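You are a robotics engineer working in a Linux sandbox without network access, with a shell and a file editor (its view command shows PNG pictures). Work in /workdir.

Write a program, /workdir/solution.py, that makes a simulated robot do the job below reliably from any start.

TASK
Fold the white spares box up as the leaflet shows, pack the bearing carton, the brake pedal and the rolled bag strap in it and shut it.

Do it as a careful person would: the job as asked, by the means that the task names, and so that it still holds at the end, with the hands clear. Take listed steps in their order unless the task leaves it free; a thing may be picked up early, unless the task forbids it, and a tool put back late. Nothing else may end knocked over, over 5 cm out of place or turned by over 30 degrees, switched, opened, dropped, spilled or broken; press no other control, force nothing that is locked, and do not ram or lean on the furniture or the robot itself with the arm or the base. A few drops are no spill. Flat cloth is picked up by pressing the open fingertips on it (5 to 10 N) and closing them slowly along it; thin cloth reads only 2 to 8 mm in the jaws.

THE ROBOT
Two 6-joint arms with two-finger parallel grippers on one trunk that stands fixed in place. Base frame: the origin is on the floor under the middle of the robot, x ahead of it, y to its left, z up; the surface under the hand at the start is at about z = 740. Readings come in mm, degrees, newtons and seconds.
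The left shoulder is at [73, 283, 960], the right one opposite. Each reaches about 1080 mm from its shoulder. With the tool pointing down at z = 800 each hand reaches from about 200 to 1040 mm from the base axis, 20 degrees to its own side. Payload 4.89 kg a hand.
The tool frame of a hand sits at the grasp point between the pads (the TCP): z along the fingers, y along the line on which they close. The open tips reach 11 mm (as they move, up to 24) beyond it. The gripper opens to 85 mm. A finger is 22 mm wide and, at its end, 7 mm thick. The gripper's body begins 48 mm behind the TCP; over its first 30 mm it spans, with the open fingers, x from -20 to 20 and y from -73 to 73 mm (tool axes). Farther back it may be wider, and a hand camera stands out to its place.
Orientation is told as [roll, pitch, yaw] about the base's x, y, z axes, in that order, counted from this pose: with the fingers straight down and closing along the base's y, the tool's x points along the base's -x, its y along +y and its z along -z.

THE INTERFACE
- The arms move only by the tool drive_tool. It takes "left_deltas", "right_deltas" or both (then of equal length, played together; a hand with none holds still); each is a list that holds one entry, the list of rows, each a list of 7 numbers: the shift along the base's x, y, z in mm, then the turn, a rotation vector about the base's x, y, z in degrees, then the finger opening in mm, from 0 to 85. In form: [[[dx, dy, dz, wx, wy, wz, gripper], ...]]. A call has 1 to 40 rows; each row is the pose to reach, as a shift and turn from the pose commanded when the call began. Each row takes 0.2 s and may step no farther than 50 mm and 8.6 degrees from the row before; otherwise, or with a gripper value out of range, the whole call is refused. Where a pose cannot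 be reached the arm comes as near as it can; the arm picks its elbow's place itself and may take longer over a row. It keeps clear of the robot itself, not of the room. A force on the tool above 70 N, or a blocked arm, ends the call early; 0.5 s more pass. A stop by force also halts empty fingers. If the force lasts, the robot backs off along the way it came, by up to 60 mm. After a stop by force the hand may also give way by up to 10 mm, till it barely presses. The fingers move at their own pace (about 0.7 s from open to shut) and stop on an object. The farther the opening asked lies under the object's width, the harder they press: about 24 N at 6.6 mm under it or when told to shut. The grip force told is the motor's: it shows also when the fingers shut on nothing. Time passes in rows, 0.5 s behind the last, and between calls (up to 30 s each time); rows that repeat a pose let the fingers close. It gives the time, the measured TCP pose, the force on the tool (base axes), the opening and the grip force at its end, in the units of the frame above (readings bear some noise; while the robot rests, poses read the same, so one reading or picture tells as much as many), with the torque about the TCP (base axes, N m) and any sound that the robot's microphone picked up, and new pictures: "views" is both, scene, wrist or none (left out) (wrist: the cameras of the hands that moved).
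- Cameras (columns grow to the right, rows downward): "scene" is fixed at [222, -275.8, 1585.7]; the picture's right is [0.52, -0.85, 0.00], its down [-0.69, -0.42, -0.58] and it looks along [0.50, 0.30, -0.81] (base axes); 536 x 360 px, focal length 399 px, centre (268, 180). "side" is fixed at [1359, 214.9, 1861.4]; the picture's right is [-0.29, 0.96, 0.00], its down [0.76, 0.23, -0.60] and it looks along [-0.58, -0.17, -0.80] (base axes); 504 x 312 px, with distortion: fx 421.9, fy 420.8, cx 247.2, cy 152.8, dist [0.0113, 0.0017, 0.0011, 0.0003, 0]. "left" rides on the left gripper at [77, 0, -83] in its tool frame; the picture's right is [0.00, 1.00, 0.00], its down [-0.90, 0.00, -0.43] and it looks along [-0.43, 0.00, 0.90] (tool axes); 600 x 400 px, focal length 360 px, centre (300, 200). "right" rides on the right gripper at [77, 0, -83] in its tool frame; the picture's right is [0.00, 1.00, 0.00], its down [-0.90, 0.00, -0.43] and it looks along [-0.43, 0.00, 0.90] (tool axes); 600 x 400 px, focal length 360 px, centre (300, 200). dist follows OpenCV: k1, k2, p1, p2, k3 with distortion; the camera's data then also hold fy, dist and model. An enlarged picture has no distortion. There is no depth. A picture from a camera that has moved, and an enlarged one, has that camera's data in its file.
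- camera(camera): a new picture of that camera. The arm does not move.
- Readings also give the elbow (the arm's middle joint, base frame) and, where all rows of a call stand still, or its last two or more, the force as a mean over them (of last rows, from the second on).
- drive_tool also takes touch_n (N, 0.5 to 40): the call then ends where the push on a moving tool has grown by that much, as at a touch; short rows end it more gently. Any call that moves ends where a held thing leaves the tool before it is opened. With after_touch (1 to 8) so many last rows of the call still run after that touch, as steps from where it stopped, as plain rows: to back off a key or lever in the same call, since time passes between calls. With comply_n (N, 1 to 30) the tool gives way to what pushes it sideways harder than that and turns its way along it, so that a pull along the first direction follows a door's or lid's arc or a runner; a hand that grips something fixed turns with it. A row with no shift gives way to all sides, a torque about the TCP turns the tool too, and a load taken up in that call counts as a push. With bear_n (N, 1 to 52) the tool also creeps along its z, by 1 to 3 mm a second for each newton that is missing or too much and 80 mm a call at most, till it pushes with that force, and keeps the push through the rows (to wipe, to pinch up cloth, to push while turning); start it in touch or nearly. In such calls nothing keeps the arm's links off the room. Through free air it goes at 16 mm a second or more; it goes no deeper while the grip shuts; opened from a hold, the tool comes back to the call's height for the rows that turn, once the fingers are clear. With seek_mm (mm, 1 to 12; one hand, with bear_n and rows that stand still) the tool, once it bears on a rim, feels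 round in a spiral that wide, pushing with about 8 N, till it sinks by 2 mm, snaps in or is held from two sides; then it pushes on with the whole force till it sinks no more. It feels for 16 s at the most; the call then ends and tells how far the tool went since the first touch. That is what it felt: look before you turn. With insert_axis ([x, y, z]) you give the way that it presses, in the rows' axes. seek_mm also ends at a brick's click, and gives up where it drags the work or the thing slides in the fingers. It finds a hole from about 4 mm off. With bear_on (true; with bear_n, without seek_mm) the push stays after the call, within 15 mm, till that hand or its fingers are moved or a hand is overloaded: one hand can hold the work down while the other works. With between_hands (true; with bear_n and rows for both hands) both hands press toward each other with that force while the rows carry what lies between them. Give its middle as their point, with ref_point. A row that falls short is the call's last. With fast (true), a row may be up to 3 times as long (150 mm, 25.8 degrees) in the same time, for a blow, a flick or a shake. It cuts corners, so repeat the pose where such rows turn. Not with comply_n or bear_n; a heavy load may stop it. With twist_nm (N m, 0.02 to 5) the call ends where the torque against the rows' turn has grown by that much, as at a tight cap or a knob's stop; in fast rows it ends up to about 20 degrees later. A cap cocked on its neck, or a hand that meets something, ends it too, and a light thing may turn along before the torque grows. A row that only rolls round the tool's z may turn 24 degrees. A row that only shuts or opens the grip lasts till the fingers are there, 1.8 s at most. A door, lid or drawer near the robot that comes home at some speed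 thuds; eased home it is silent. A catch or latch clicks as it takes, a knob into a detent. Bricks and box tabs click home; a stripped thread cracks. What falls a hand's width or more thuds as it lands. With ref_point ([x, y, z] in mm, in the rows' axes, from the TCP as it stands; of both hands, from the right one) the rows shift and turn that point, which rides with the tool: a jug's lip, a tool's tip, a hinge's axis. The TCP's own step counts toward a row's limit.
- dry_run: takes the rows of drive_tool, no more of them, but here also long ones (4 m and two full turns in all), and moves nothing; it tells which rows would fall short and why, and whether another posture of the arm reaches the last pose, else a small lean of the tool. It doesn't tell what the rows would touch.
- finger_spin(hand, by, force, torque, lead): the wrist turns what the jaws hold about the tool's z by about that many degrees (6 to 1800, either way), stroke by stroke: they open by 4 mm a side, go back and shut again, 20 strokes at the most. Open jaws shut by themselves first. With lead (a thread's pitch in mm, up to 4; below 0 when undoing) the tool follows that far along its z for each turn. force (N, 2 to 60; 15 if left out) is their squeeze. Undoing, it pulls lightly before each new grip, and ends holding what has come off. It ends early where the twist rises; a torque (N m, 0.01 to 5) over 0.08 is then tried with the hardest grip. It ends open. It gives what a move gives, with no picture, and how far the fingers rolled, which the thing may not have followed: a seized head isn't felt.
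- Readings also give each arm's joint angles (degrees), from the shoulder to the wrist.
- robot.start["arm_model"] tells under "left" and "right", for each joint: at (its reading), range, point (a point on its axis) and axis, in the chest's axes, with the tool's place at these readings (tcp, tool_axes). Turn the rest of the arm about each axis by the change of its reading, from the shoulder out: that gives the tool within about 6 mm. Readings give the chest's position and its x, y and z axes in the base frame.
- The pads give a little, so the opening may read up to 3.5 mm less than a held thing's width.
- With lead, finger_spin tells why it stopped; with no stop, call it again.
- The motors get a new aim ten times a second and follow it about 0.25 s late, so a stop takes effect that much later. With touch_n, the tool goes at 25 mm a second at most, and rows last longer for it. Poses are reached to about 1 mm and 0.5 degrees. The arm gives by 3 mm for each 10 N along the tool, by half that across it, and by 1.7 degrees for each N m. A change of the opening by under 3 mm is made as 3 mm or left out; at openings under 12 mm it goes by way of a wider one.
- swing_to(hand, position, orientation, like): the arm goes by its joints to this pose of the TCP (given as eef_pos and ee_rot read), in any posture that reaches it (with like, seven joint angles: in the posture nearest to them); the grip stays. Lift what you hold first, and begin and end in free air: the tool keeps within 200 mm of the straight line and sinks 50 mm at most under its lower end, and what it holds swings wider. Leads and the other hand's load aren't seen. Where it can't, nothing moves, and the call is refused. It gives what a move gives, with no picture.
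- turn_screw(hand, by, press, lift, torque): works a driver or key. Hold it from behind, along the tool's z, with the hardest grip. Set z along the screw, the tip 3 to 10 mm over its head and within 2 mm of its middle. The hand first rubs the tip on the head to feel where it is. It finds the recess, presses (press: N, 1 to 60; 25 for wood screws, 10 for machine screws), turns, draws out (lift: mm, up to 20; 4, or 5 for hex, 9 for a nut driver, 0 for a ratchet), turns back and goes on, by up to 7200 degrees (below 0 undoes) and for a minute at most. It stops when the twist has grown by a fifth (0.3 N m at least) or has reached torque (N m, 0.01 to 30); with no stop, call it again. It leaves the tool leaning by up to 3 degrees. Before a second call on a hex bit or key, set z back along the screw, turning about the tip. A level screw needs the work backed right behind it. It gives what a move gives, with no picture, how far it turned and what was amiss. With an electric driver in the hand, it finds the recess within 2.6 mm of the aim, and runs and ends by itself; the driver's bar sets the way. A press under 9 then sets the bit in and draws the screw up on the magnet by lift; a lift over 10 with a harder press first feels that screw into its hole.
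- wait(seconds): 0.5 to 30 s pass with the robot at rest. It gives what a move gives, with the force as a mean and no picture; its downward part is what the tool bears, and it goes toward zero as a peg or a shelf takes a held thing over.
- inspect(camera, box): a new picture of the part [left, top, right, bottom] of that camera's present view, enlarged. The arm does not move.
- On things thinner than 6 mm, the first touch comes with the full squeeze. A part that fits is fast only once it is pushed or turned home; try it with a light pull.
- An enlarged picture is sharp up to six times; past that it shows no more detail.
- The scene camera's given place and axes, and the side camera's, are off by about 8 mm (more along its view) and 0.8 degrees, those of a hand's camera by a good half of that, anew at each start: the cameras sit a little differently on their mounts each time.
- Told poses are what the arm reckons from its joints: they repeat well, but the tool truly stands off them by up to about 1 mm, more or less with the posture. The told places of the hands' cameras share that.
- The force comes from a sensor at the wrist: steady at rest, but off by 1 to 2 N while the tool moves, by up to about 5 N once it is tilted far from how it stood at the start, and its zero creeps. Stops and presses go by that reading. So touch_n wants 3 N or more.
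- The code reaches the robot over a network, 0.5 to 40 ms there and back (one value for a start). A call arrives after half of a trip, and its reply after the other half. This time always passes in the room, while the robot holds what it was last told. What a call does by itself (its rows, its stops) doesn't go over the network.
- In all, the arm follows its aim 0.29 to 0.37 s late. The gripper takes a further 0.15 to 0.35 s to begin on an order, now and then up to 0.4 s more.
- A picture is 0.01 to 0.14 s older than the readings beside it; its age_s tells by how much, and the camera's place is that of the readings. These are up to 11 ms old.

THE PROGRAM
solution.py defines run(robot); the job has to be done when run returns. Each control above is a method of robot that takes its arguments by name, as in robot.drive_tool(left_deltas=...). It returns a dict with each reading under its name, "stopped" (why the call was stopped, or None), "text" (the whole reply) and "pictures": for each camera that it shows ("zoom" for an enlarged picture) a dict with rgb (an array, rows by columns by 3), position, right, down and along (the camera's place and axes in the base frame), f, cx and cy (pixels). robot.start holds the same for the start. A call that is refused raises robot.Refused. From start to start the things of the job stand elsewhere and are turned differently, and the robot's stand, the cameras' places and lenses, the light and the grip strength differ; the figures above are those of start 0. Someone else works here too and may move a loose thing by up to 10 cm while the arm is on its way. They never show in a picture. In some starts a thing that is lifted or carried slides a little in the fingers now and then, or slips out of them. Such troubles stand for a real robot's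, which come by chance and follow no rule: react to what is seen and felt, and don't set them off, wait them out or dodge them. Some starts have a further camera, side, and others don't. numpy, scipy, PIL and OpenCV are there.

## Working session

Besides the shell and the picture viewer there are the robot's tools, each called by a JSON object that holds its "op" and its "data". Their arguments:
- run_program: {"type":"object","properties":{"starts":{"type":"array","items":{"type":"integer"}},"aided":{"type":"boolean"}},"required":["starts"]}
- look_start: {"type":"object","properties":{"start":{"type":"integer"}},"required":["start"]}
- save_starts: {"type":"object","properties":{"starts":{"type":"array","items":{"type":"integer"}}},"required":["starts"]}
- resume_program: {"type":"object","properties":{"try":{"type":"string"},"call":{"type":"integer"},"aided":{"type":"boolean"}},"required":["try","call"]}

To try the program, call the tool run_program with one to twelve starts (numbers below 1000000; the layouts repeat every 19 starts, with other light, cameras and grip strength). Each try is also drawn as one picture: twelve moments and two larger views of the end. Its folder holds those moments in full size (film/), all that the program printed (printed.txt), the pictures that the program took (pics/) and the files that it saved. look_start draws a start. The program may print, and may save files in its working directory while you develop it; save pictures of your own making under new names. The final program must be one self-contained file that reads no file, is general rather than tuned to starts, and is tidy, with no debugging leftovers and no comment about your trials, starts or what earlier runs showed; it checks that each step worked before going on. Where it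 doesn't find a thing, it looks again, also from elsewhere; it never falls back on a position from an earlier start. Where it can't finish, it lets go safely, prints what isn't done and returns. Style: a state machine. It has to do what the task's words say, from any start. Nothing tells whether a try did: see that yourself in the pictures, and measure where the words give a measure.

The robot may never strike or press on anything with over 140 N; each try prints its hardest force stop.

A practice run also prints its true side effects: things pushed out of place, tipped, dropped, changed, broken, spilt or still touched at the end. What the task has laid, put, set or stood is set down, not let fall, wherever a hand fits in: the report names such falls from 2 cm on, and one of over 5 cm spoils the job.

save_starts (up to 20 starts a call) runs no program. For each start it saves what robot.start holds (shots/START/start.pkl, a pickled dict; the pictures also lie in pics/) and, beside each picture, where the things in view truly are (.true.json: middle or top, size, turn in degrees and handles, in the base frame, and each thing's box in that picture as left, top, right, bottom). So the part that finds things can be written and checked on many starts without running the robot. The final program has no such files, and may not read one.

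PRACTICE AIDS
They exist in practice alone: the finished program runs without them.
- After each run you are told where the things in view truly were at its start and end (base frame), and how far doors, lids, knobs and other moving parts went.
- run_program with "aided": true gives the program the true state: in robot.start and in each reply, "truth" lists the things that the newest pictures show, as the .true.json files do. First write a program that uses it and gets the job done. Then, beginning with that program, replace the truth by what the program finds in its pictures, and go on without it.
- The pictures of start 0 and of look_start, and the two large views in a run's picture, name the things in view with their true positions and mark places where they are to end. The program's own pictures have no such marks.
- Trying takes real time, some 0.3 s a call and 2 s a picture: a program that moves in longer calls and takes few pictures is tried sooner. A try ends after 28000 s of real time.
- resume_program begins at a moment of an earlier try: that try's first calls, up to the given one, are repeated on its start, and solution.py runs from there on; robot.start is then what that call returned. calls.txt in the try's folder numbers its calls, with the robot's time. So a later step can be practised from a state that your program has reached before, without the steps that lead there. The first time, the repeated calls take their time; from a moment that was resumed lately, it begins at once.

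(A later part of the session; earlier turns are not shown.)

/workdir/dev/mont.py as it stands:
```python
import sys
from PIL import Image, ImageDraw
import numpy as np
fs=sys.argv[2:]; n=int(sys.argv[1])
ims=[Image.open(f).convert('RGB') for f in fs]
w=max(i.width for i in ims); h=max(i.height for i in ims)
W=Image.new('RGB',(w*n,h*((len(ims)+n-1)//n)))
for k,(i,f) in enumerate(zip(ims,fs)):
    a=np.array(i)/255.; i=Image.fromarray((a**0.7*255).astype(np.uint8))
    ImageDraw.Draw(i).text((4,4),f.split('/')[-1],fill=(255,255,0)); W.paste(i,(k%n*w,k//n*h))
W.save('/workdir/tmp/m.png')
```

{"op": "resume_program", "data": {"try": "011_start1", "call": 44, "aided": true}}

```text
start 1: the program ran to its end; ended at 204 s after 25 calls; force stops 0; side effects: spares is still touched; picture: runs/012_start1/film.png
truly, at the start (base frame, mm): white spares box middle [728.0, 69.0, 741.0], turned -124.0 degrees; bearing carton middle [509.0, -62.0, 749.0], turned -163.0 degrees; white spares box inside top [730.0, 68.0, 743.0], turned -124.0 degrees; brake pedal middle [621.0, -195.0, 748.0], turned 21.0 degrees; rolled bag strap middle [897.0, 262.0, 749.0], turned 11.0 degrees; white spares box left front ear middle [715.0, 215.0, 741.0], turned to -0.0 degrees (shut 90.0, open 0.0); white spares box right back ear middle [739.0, -75.0, 741.0], turned to 0.0 degrees (shut 90.0, open 0.0); white spares box right side middle [665.0, -26.0, 741.0], turned to 0.0 degrees (shut 90.0, open 0.0); white spares box right front ear middle [589.0, 25.0, 741.0], turned to -0.0 degrees (shut 90.0, open 0.0); white spares box inner wall middle [611.0, 147.0, 741.0], turned to 0.0 degrees (shut 90.0, open 0.0); white spares box right lid wing middle [817.0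, -115.0, 741.0], turned to 0.0 degrees (shut 90.0, open 0.0); white spares box wall top middle [633.0, 133.0, 741.0], turned to -0.0 degrees (shut 90.0, open 0.0); white spares box left side middle [792.0, 164.0, 741.0], turned to 0.0 degrees (shut 90.0, open 0.0); white spares box front wall middle [654.0, 119.0, 741.0], turned to -0.0 degrees (shut 90.0, open 0.0); white spares box back wall middle [803.0, 20.0, 741.0], turned to -0.0 degrees (shut 90.0, open 0.0); white spares box lid middle [873.0, -27.0, 741.0], turned to -0.0 degrees (shut 90.0, open 0.0)
truly, at the end (base frame, mm): white spares box middle [759.0, 53.0, 741.0], turned -124.0 degrees; bearing carton middle [509.0, -62.0, 749.0], turned -163.0 degrees; white spares box inside top [761.0, 52.0, 743.0], turned -124.0 degrees; brake pedal middle [621.0, -195.0, 748.0], turned 21.0 degrees; rolled bag strap middle [897.0, 262.0, 749.0], turned 11.0 degrees; white spares box inner wall middle [671.0, 112.0, 793.0], turned to 4.1 degrees (shut 90.0, open 0.0); white spares box wall top middle [671.0, 112.0, 767.0], turned to 55.3 degrees (shut 90.0, open 0.0); white spares box front wall middle [688.0, 101.0, 753.0], turned to 29.8 degrees (shut 90.0, open 0.0); white spares box back wall middle [833.0, 3.0, 741.0], turned to 0.2 degrees (shut 90.0, open 0.0); white spares box right back ear middle [774.0, -48.0, 771.0], turned to 79.1 degrees (shut 90.0, open 0.0); white spares box left back ear middle [858.0, 75.0, 770.0], turned to 76.8 degrees (shut 90.0, open 0.0); white spares box right side middle [704.0, -29.0, 763.0], turned to 71.7 degrees (shut 90.0, open 0.0); white spares box left front ear middle [741.0, 150.0, 771.0], turned to 76.7 degrees (shut 90.0, open 0.0); white spares box right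 front ear middle [662.0, 31.0, 772.0], turned to 78.4 degrees (shut 90.0, open 0.0); white spares box left side middle [814.0, 133.0, 763.0], turned to 74.1 degrees (shut 90.0, open 0.0); white spares box lid middle [903.0, -45.0, 742.0], turned to -0.2 degrees (shut 90.0, open 0.0)
truly, parts that move: white spares box left front ear turns from 90 (shut) to 0 (open) degrees: -0 at the start, -0 to 148.5 on the way, 76.7 at the end; white spares box right back ear turns from 90 (shut) to 0 (open) degrees: 0 at the start, 0 to 153.6 on the way, 79.1 at the end; white spares box right side turns from 90 (shut) to 0 (open) degrees: 0 at the start, 0 to 125.2 on the way, 71.7 at the end; white spares box right front ear turns from 90 (shut) to 0 (open) degrees: -0 at the start, -0 to 151.6 on the way, 78.4 at the end; white spares box inner wall turns from 90 (shut) to 0 (open) degrees: 0 at the start, 0 to 16.3 on the way, 4.1 at the end; white spares box right lid wing turns from 90 (shut) to 0 (open) degrees: 0 at the start, 0 to 0 on the way, -0 at the end; white spares box wall top turns from 90 (shut) to 0 (open) degrees: -0 at the start, -0 to 106 on the way, 55.3 at the end; white spares box left side turns from 90 (shut) to 0 (open) degrees: 0 at the start, 0 to 128 on the way, 74.1 at the end
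     box [0. 0. 1.] -124.0 0 lbe=77 lfe=77 ls=74 rbe=79 rfe=78 rs=71
   resync right [ -1.8  -0.7 -18.6]
hold t=168 l:[ 1.2 -220.9 130.6]F[-0.1 0.7 -0.2]o0 r:[ 5.9 -61.3 28.3]F[11.8 -7.1 42.8]o0
down t=172 l:[ -0.3 -173.9 23.8]F[-1. -0.4 0.9]o0 r:[ 5.6 -61.1 28.2]F[10.4 -6. 42.3]o0
r=42.0 t=174 l:[ -0.1 -166.4 23.7]F[ -1.8 -12.4 6. ]o0 r:[ 5.4 -61. 28.3]F[ 9.8 -5.4 41.6]o0
lifted t=178 l:[ -0.3 -127. 68.8]F[-1.2 -4.4 5.4]o0 r:[ 5. -60. 28.2]F[ 8.7 -2.9 41.7]o0
hold t=185 l:[ -0. -127.3 79.2]F[-1.3 0.2 0.1]o0 r:[ 4.6 53.9 28.4]F[ 9.7 -7. 37.6]o0
     box [0. 0. 1.] -124.0 0 iw=6 lbe=77 lfe=76 ls=74 rbe=79 rfe=68 rs=71 wt=30
under t=189 l:[ -0. -139.5 26.6]F[ 0.5 -5.6 3.1]o0 r:[ 3.8 28.4 28.4]F[ 7.6 -5. 38.7]o0
     box [0. 0. 1.] -124.0 0 fw=2 iw=11 lbe=77 lfe=76 ls=74 rbe=79 rfe=68 rs=71 wt=54
60 t=191 l:[ -0.3 -111.9 45.3]F[ 0.4 -24.2 12.2]o0 r:[ 3.1 34.2 28.1]F[ 1.1 8.4 34.5]o0
     box [-0.9  6.7  1. ] -124.0 0 fw=27 iw=4 lbe=77 lfe=80 ls=74 rbe=79 rfe=82 rs=71 wt=106
90 t=192 l:[ -0.4 -87.7 64.9]F[ 0.9 -16.2 37.8]o0 r:[ 3.1 34.5 28.1]F[ 0.1 10. 33.3]o0
     box [-0.9  6.7  1. ] -124.0 0 fw=68 iw=2 lbe=77 lfe=108 ls=74 rbe=79 rfe=112 rs=72 wt=90
    rest box [-0.9  6.7  1. ] -124.0 0 fw=30 iw=4 lbe=77 lfe=77 ls=74 rbe=79 rfe=78 rs=72 wt=55
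```

```bash
cd /workdir; d=$(ls -d runs/* | tail -1); tail -1 $d/calls.txt; python3 dev/mont.py 2 $d/raised.png $(ls $d/pics/*scene.png | tail -1)
```

```text
69 204.5 s drive_tool
```

View /workdir/tmp/m.png

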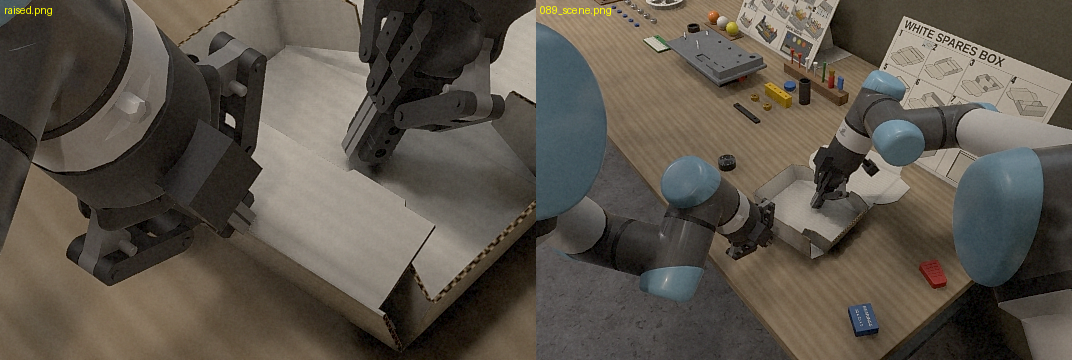

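```bash
cd /workdir
d=runs/012_start1; ls $d/film; sed -n 44,60p $d/calls.txt; python3 - <<'E'
from PIL import Image
import glob
fs=sorted(glob.glob('/workdir/runs/012_start1/film/*'))
print(Image.open(fs[0]).size)
E
```

```text
00_0s.png
01_11s.png
02_54s.png
03_67s.png
04_87s.png
05_99s.png
06_146s.png
07_158s.png
08_185s.png
09_191s.png
10_203s.png
11_204s.png
44 158.4 s inspect
45 158.4 s camera
46 158.4 s camera
47 159.9 s drive_tool
48 161.6 s drive_tool
49 163.2 s drive_tool
50 166.1 s drive_tool
51 168.5 s drive_tool
52 171.0 s drive_tool
53 172.1 s drive_tool
54 173.5 s drive_tool
55 177.5 s drive_tool
56 178.8 s drive_tool
57 180.4 s drive_tool
58 182.2 s drive_tool
59 184.7 s drive_tool
60 184.7 s camera
(640, 400)
```

View /workdir/runs/012_start1/film.png

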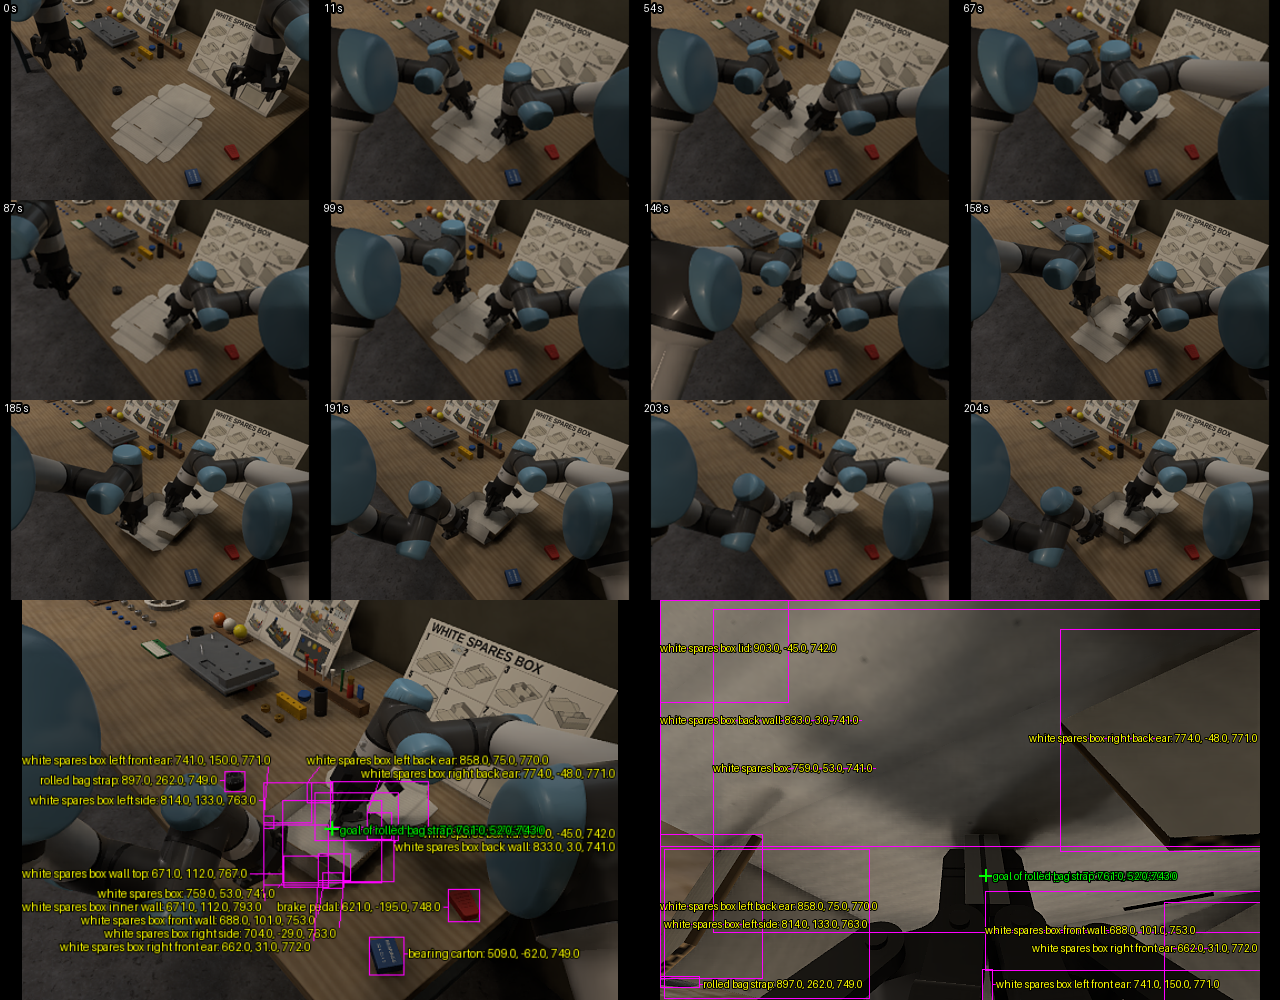

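```bash
cd /workdir && ls dev runs tmp && cat dev/lib.py && cat dev/ops.py
```

```text
dev:
e1.py
e2.py
e3.py
e4.py
e5.py
e6.py
e7.py
last.sh
lib.py
mk.sh
mont.py
ops.py
util.py

runs:
002_start8
003_start8
004_start1
005_start1
006_start1
007_start1
008_start1
009_start1
010_start1
011_start1
012_start1

tmp:
blank.png
leaflet.png
m.png
scenes0.png
scenes18.png
scenes9.png
top.png
import numpy as np, cv2, pickle, time
from PIL import Image
from scipy.spatial.transform import Rotation as Rot
np.set_printoptions(precision=1, suppress=True, linewidth=200)
R0 = np.diag([-1., 1., -1.])
def rot(axis, deg):
    a = np.asarray(axis, float); return Rot.from_rotvec(a/np.linalg.norm(a)*np.radians(deg)).as_matrix()
X, Y, Z = np.eye(3)
def V(*a): return np.array(a, float)
def Rof(rpy): return Rot.from_euler('xyz', rpy, degrees=True).as_matrix() @ R0
def rv(R): return Rot.from_matrix(R).as_rotvec(degrees=True)
class Rig:
    def __init__(s, robot):
        s.r = robot; s.last = robot.start; s.cmd = {}; s.g = {}; s.T = {}; s.n = 0
        s.note(robot.start)
        for h in ('left', 'right'):
            s.cmd[h] = s.meas(h); s.g[h] = float(np.clip(s.last[h+'_opening'], 0, 85))
            if s.g[h] < 1.5: s.g[h] = 0.
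    def note(s, r):
        if 'left_eef_pos' in r: s.last = r
        for t in r.get('truth', []) or []: s.T[t['name'].replace('white spares box ', '')] = t
    def meas(s, h): return np.array(s.last[h+'_eef_pos'], float), Rof(s.last[h+'_ee_rot'])
    def F(s, h): return np.array(s.last[h+'_ft_force'])
    def go(s, left=None, right=None, mm=30, deg=7, hold=0, **kw):
        """each: list of (p,R,g) in base frame, equal length"""
        W = {h: w for h, w in (('left', left), ('right', right)) if w is not None}
        n = len(next(iter(W.values())))
        for h in W:
            if np.linalg.norm(s.F(h)) < 1.5 and np.linalg.norm(s.meas(h)[0]-s.cmd[h][0]) > 2.5:
                print('   resync', h, s.meas(h)[0]-s.cmd[h][0]); s.cmd[h] = s.meas(h)
        rows = {h: [] for h in W}; cur = {h: (*s.cmd[h], s.g[h]) for h in W}
        for i in range(n):
            k = 1
            for h in W:
                p, R, g = W[h][i]
                k = max(k, int(np.ceil(np.linalg.norm(p-cur[h][0])/mm - 1e-6)), int(np.ceil(np.linalg.norm(rv(R@cur[h][1].T))/deg - 1e-6)))
            for h in W:
                p, R, g = W[h][i]; w = rv(R@cur[h][1].T)
                for j in range(1, k+1):
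                    rows[h].append((cur[h][0]+(p-cur[h][0])*j/k, Rot.from_rotvec(w*j/k, degrees=True).as_matrix()@cur[h][1], g))
                cur[h] = W[h][i]
        for h in W: rows[h] += [rows[h][-1]]*hold
        N = len(rows[next(iter(W))])
        for a in range(0, N, 40):
            args = {h+'_deltas': [[[*map(float, p-s.cmd[h][0]), *map(float, rv(R@s.cmd[h][1].T)), float(g)] for p, R, g in rows[h][a:a+40]]] for h in W}
            r = s.r.drive_tool(**args, **kw); s.note(r); s.n += 1
            for h in W:
                p, R, g = rows[h][a:a+40][-1]; s.g[h] = g
                s.cmd[h] = s.meas(h) if (r['stopped'] or 'bear_n' in kw or 'comply_n' in kw) else (p, R)
            if r['stopped']:
                print('   STOP', r['stopped'][:150])
                for h in s.cmd: s.cmd[h] = s.meas(h)
                break
        for ln in r['text'].split('\n'):
            if 'sound' in ln.lower() or 'short' in ln.lower(): print('   >>', ln)
        return r
    def look(s, cams=('scene', 'side')):
        for c in cams: s.note(s.r.camera(camera=c))
    def frame(s):
        b = s.T['white spares box']; s.O = V(b['centre'][0], b['centre'][1], 740); s.B = rot(Z, b['yaw'])
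    def P(s, *p): return s.O + s.B @ V(*p)
    def loc(s, p): return s.B.T @ (np.asarray(p) - s.O)
    def st(s, tag=''):
        print(tag, 't=%.0f' % s.last['t'], *[f"{h[0]}:{s.loc(s.meas(h)[0])}F{s.B.T@s.F(h)}o{s.last[h+'_opening']:.0f}".replace('  ',' ').replace('  ',' ') for h in ('left', 'right') if s.meas(h)[0][2]<950])
    def ang(s, tag=''):
        b = s.T['white spares box']
        print('   ', tag, 'box', s.loc(b['centre']), b['yaw'], b['tilt'], ' '.join(''.join(w[0] for w in k.split())+'=%.0f'%t['now'] for k, t in sorted(s.T.items()) if 'now' in t and abs(t['now']) > .5))
    def zoom(s, name, p, cam='scene', w=300):
        c = s.r.start['pictures'][cam] if cam in s.r.start.get('pictures', {}) and cam in ('scene', 'side') else s.r.camera(camera=cam)['pictures'][cam]
        d = np.asarray(p) - c['position']; z = d @ c['along']
        u = c['cx']+c['f']*(d@c['right'])/z; v = c['cy']+c['f']*(d@c['down'])/z; k = c['f']*w/z/2
        H, Wd = c['rgb'].shape[:2]
        r = s.r.inspect(camera=cam, box=[int(max(0,u-k)), int(max(0,v-k*.67)), int(min(Wd,u+k)), int(min(H,v+k*.67))]); s.note(r)
        Image.fromarray(r['pictures']['zoom']['rgb']).save(name+'.png')
TIP=23.8
def hv(deg): return V(np.cos(np.radians(deg)), np.sin(np.radians(deg)), 0)
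def ori(cam, ldir=0, lean=0):
    """box-frame orientation: camera side toward angle cam, hand leaning toward ldir"""
    return rot(np.cross(Z,hv(ldir)), lean) @ rot(Z, cam+180) @ R0
FP=np.array([(a*x,b*y,TIP-z) for x,y,z in ((8,6,0),(11,6,3),(7,11,6.5),(7,12.5,11)) for a in (1,-1) for b in (1,-1)])
def sup(R, d):
    P = FP@R.T; h = P@d; w = np.exp((h-h.max())/.2)
    return w@P/w.sum()
class Ops(Rig):
    def W(s, p, R, g=0): return (s.O+s.B@p, s.B@R, g)
    def mv(s, h, L, **kw): return s.go(**{h:[s.W(*w) for w in L]}, **kw)
    def here(s,h): return s.loc(s.cmd[h][0]), s.B.T@s.cmd[h][1]
    def up(s,h,z=130):
        p,R=s.here(h)
        if p[2]<z: s.mv(h,[(V(p[0],p[1],z),R,s.g[h])])
    def park(s,h):
        s.up(h); s.go(**{h:[(V(600,330 if h=='left' else -300,980),R0,0)]},mm=45,deg=8)
    def hold(s,h,x,y,R,press=19):
        s.up(h)
        p=V(x,y,3)-R@V(0,0,TIP); p[2]=3-sup(R,-Z)[2]
        s.mv(h,[(p+Z*100,R),(p+Z*4,R)],mm=40,deg=8)
        s.mv(h,[(p-Z*press,R)],mm=3,hold=1); s.st('hold')
    def stage1(s,h,c,a,L,cam,top=85,push=5.5):
        u=hv(a); R=ori(cam); half=6
        s.up(h)
        p=c+u*(L+half+6)+Z*TIP
        s.mv(h,[(p+Z*100,R),(p+Z*4,R)],mm=40,deg=8)
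        s.mv(h,[(p-Z,R)],mm=3); s.st('down')
        r=L-5
        for i in range(4):
            s.mv(h,[(c+u*(half+r)+Z*(TIP-1),R)],mm=3); s.st('r=%.1f'%r)
            f=s.F(h)@s.B@u
            if f>12: break
            r-=min(4,(15-f)/2.3)
        arc=lambda t:(c+u*(half+r*np.cos(t)+1.5*np.sin(t))+Z*(TIP+1.5-1.5*np.cos(t)+r*np.sin(t)),R)
        s.mv(h,[arc(np.radians(t)) for t in np.arange(5,top+1,5)]); s.st('lifted')
        p,_=s.here(h); t=np.radians(top)
        s.mv(h,[(p+12*(u*np.cos(t)+Z*np.sin(t)),R)],mm=4)
    def stage2(s,h,c,a,L,cam,top,r=33,lean=30,wait=0):
        u=hv(a); c=c+Z*1.5
        def arc(t):
            R=ori(cam,a,lean*np.clip((170-t)/70,0,1)); t=np.radians(t)
            n=u*np.sin(t)-Z*np.cos(t)
            K=c+r*(u*np.cos(t)+Z*np.sin(t))+1.5*n
            return K-sup(R,-n if t>1.5 else -u),R
        R=ori(cam,a,lean); p0=c+u*(L+6)-sup(R,-u); p0[2]=2-sup(R,-Z)[2]
        p1=p0-u*(L+6-r*.85)
        s.mv(h,[(p0+Z*45,R),(p0,R)],mm=15,deg=8)
        s.mv(h,[(p1,R)]+[arc(t) for t in np.linspace(35,top,12)],mm=8,hold=1,views='scene'); s.st('over'); s.ang()
        if wait: s.note(s.r.wait(seconds=wait))
        s.mv(h,[arc(t) for t in np.linspace(top,65,7)],mm=10); s.up(h,100)
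    def ear(s,h,sx,sy,R,top=155,r=38):
        c=V(91.4*sx,63.3*sy,0); e0=V(0,sy,0); e1=V(-sx,0,0)
        def arc(t,z=10):
            t=np.radians(t); d=e0*np.cos(t)+e1*np.sin(t); n=e0*np.sin(t)-e1*np.cos(t)
            return c+d*r+n*14.5+Z*z-R@V(0,0,TIP),R
        s.up(h,100)
        s.mv(h,[arc(-20,80),arc(-20)],mm=30,deg=8)
        s.mv(h,[arc(t) for t in np.linspace(-10,top,16)],hold=1,views='scene'); s.st('ear'); s.ang()
        s.mv(h,[arc(t) for t in np.linspace(top,65,7)]+[arc(65,80)],mm=20)

    def raise_front(s,h,cam,wait=0):
        u=-Y; c=V(0,-66.6,1.5); R=ori(cam,-90,30)
        def K(r,t):
            t=np.radians(t); n=u*np.sin(t)-Z*np.cos(t)
            return c+r*(u*np.cos(t)+Z*np.sin(t))+1.5*n-sup(R,-u),R
        p0=c+u*95-sup(R,-u); p0[2]=2-sup(R,-Z)[2]
        s.mv(h,[(p0+Z*55,R),(p0,R)],mm=15,deg=8)
        s.mv(h,[(p0-u*42,R)],mm=8,views='scene'); s.st('under'); s.ang()
        s.mv(h,[K(r,t) for r,t in ((50,22),(46,30),(42,40),(38,50),(36,60))],mm=8,views='scene'); s.st('60'); s.ang()
        s.mv(h,[K(36,t) for t in (70,80,86,92)],mm=8,hold=1,views='scene'); s.st('90'); s.ang()
        s.zoom('raised', s.P(0,-60,40), 'scene', 260)
        if wait: s.note(s.r.wait(seconds=wait))
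        s.mv(h,[K(36,70),K(40,45),K(60,35)],mm=15,views='scene'); s.ang('rest')
    def jaw(s,cam,lean,w,A):
        """pose whose outer finger has its inner tip corner at A=(y,z)"""
        R=ori(cam,-90,lean); l=np.radians(lean)
        return V(0,*A)+w/2*V(0,np.cos(l),np.sin(l))-R@V(0,0,23.3),R,w
```

```bash
cd /workdir && cat dev/e6.py dev/e7.py dev/mk.sh dev/last.sh dev/mont.py dev/util.py; cat runs/011_start1/calls.txt | tail -20; cat runs/011_start1/printed.txt | tail -30
```

```text
def run(robot):
    s = Ops(robot); s.frame(); s.ang()
    s.hold('left',-40,0,ori(-90,-160,20))
    s.stage1('right',V(91.4,0,0),0,45.3,-90)
    s.stage2('right',V(91.4,0,0),0,45.3,-90,131,wait=30)
    s.ear('right',1,-1,ori(0)); s.ear('right',1,1,ori(0))
    s.park('left'); s.look(); s.frame()
    s.hold('right',40,10,ori(0,10,20))
    s.stage1('left',V(-91.4,0,0),180,45.3,-90)
    s.stage2('left',V(-91.4,0,0),180,45.3,-90,131,wait=30)
    s.ear('left',-1,1,ori(180)); s.ear('left',-1,-1,ori(180))
    s.zoom('a', s.P(0,0,20), 'scene', 350)
def run(robot):
    s = Ops(robot); s.look(); s.frame(); s.ang()
    s.up('right'); s.up('left'); s.mv('left',[(V(0,-220,130),ori(180))])
    s.hold('right',0,-72,ori(60,60,30))
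    s.stage1('left',V(0,-115,0),-90,47,180)
    s.hold('right',0,45,ori(60,60,25)); s.look(); s.frame(); s.ang()
    s.raise_front('left',180,wait=10)
#!/bin/bash
cat /workdir/dev/lib.py "$@" > /workdir/solution.py
#!/bin/bash
cd /workdir; date; d=$(ls -d runs/* | tail -1); echo $d; cut -c1-220 $d/printed.txt; tail -1 $d/calls.txt
import sys
from PIL import Image, ImageDraw
import numpy as np
fs=sys.argv[2:]; n=int(sys.argv[1])
ims=[Image.open(f).convert('RGB') for f in fs]
w=max(i.width for i in ims); h=max(i.height for i in ims)
W=Image.new('RGB',(w*n,h*((len(ims)+n-1)//n)))
for k,(i,f) in enumerate(zip(ims,fs)):
    a=np.array(i)/255.; i=Image.fromarray((a**0.7*255).astype(np.uint8))
    ImageDraw.Draw(i).text((4,4),f.split('/')[-1],fill=(255,255,0)); W.paste(i,(k%n*w,k//n*h))
W.save('/workdir/tmp/m.png')
import numpy as np, cv2, pickle, json, glob
def proj(p, P):
    d = np.asarray(P,float) - np.asarray(p['position'])
    z = d @ np.asarray(p['along'])
    x = d @ np.asarray(p['right']) / z; y = d @ np.asarray(p['down']) / z
    if 'dist' in p:
        k1,k2,p1,p2,k3 = p['dist']; r2=x*x+y*y
        s=1+k1*r2+k2*r2**2+k3*r2**3
        x,y = x*s+2*p1*x*y+p2*(r2+2*x*x), y*s+p1*(r2+2*y*y)+2*p2*x*y
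    return np.stack([p['cx']+p['f']*x, p['cy']+p.get('fy',p['f'])*y],-1)
def mosaic(pics, P):
    acc=np.zeros(P.shape[:2]+(3,)); w=np.zeros(P.shape[:2])
    for p in pics:
        uv=proj(p,P).astype(np.float32)-0.5
        h,wd=p['rgb'].shape[:2]
        im=cv2.remap(p['rgb'],uv[...,0],uv[...,1],cv2.INTER_LINEAR)
        m=np.clip(np.minimum(np.minimum(uv[...,0],wd-1-uv[...,0]),np.minimum(uv[...,1],h-1-uv[...,1])),0,None)**2
        acc+=im*m[...,None]; w+=m
    return (acc/np.maximum(w,1e-9)[...,None]).astype(np.uint8)
def loadpic(base):
    from PIL import Image
    p=json.load(open(base+'.json')); p['rgb']=np.array(Image.open(base+'.png').convert('RGB')); return p
def truth(s):
    T={}
    for f in glob.glob(f'/workdir/shots/{s}/pics/*.true.json'):
        for t in json.load(open(f))['things']: T[t['name']]=t
    return T
25 84.2 s drive_tool
26 86.7 s drive_tool
27 90.2 s drive_tool
28 91.2 s drive_tool
29 92.7 s drive_tool
30 93.5 s drive_tool
31 97.5 s drive_tool
32 98.8 s drive_tool
33 100.8 s drive_tool
34 104.8 s drive_tool
35 135.3 s wait
36 137.4 s drive_tool
37 138.4 s drive_tool
38 142.0 s drive_tool
39 146.1 s drive_tool
40 148.9 s drive_tool
41 151.5 s drive_tool
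42 155.6 s drive_tool
43 158.4 s drive_tool
44 158.4 s inspect
     box [0. 0. 1.] -124.0 0 
hold t=5 l:[-47.4 -2.4 25.9]F[ 4. -7.2 36.4]o0
down t=10 l:[-47.5 -2.2 26. ]F[ 3.6 -7.2 36.8]o0 r:[148.5 -0.4 24. ]F[-0.1 0.1 0.2]o0
r=40.3 t=11 l:[-47.6 -2.2 26. ]F[ 3. -6.6 36. ]o0 r:[140.6 0.5 23.7]F[10.8 2. 2.4]o0
r=38.5 t=12 l:[-48.1 -2. 26.2]F[ 2.1 -6.5 35.8]o0 r:[140. 0.6 23.9]F[13.5 2.1 2.8]o0
lifted t=16 l:[-48.7 -2. 26.1]F[ 0.8 -4.4 35.6]o0 r:[103.3 0.3 67.8]F[5.8 0.2 9. ]o0
over t=23 l:[-48.8 -1.9 26.1]F[ 1.6 -4.5 35.8]o0 r:[83.6 0.2 49.2]F[4.5 1.7 0.9]o0
     box [-1.9  1.1  1. ] -124.0 0 rs=125
ear t=64 l:[-49.2 -1.3 25.8]F[ 0.1 -3.5 35.4]o0 r:[ 61.2 -34.7 34. ]F[ 0.1 -0.4 0.3]o0
     box [-1.9  1.1  1. ] -124.0 0 rfe=152 rs=72
ear t=74 l:[-49.2 -1.2 25.8]F[ 0.5 -3.5 35.5]o0 r:[62. 35.3 34.1]F[-0.4 0.9 0.4]o0
     box [-1.9  1.1  1. ] -124.0 0 rbe=154 rfe=78 rs=71
hold t=87 r:[47.6 11.4 28.1]F[ 6.7 -6.1 36.7]o0
down t=91 l:[-148.8 -0.1 24.3]F[-0.2 -0.2 0.3]o0 r:[47.3 11.5 28.1]F[ 6.6 -6. 36.7]o0
r=40.3 t=93 l:[-141.8 -0.1 25.1]F[-11.6 0.7 -0.2]o0 r:[47.3 11.6 28.1]F[ 7.1 -6.3 36.7]o0
r=38.8 t=94 l:[-141.6 -0.1 25.1]F[-13. 0.7 -0.3]o0 r:[47.4 11.7 28.1]F[ 6.6 -6. 37. ]o0
lifted t=98 l:[-104.8 0.1 68.2]F[-4.8 -0.6 7.6]o0 r:[47.4 11.7 28.1]F[ 6.4 -5.2 36.2]o0
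over t=105 l:[-84.2 0.3 49.9]F[-4.1 -1.9 0.9]o0 r:[47.2 11.9 28.1]F[ 5.5 -3.2 36.2]o0
     box [-0.6  0.8  1. ] -124.0 0 ls=128 rbe=80 rfe=78 rs=71
ear t=146 l:[-62.4 34.7 33.5]F[ 0.8 -0.4 -0.1]o0 r:[46.5 12.4 28.3]F[ 4.3 -1.5 35.8]o0
     box [-1.4  0.3  1. ] -124.0 0 lbe=149 ls=74 rbe=79 rfe=78 rs=71
ear t=156 l:[-61.4 -35.4 33.2]F[-0.4 0.4 -0.1]o0 r:[46.3 12.5 28.3]F[ 4. -1.1 35.5]o0
     box [-1.4  0.3  1. ] -124.0 0 lbe=77 lfe=148 ls=74 rbe=79 rfe=78 rs=71
```

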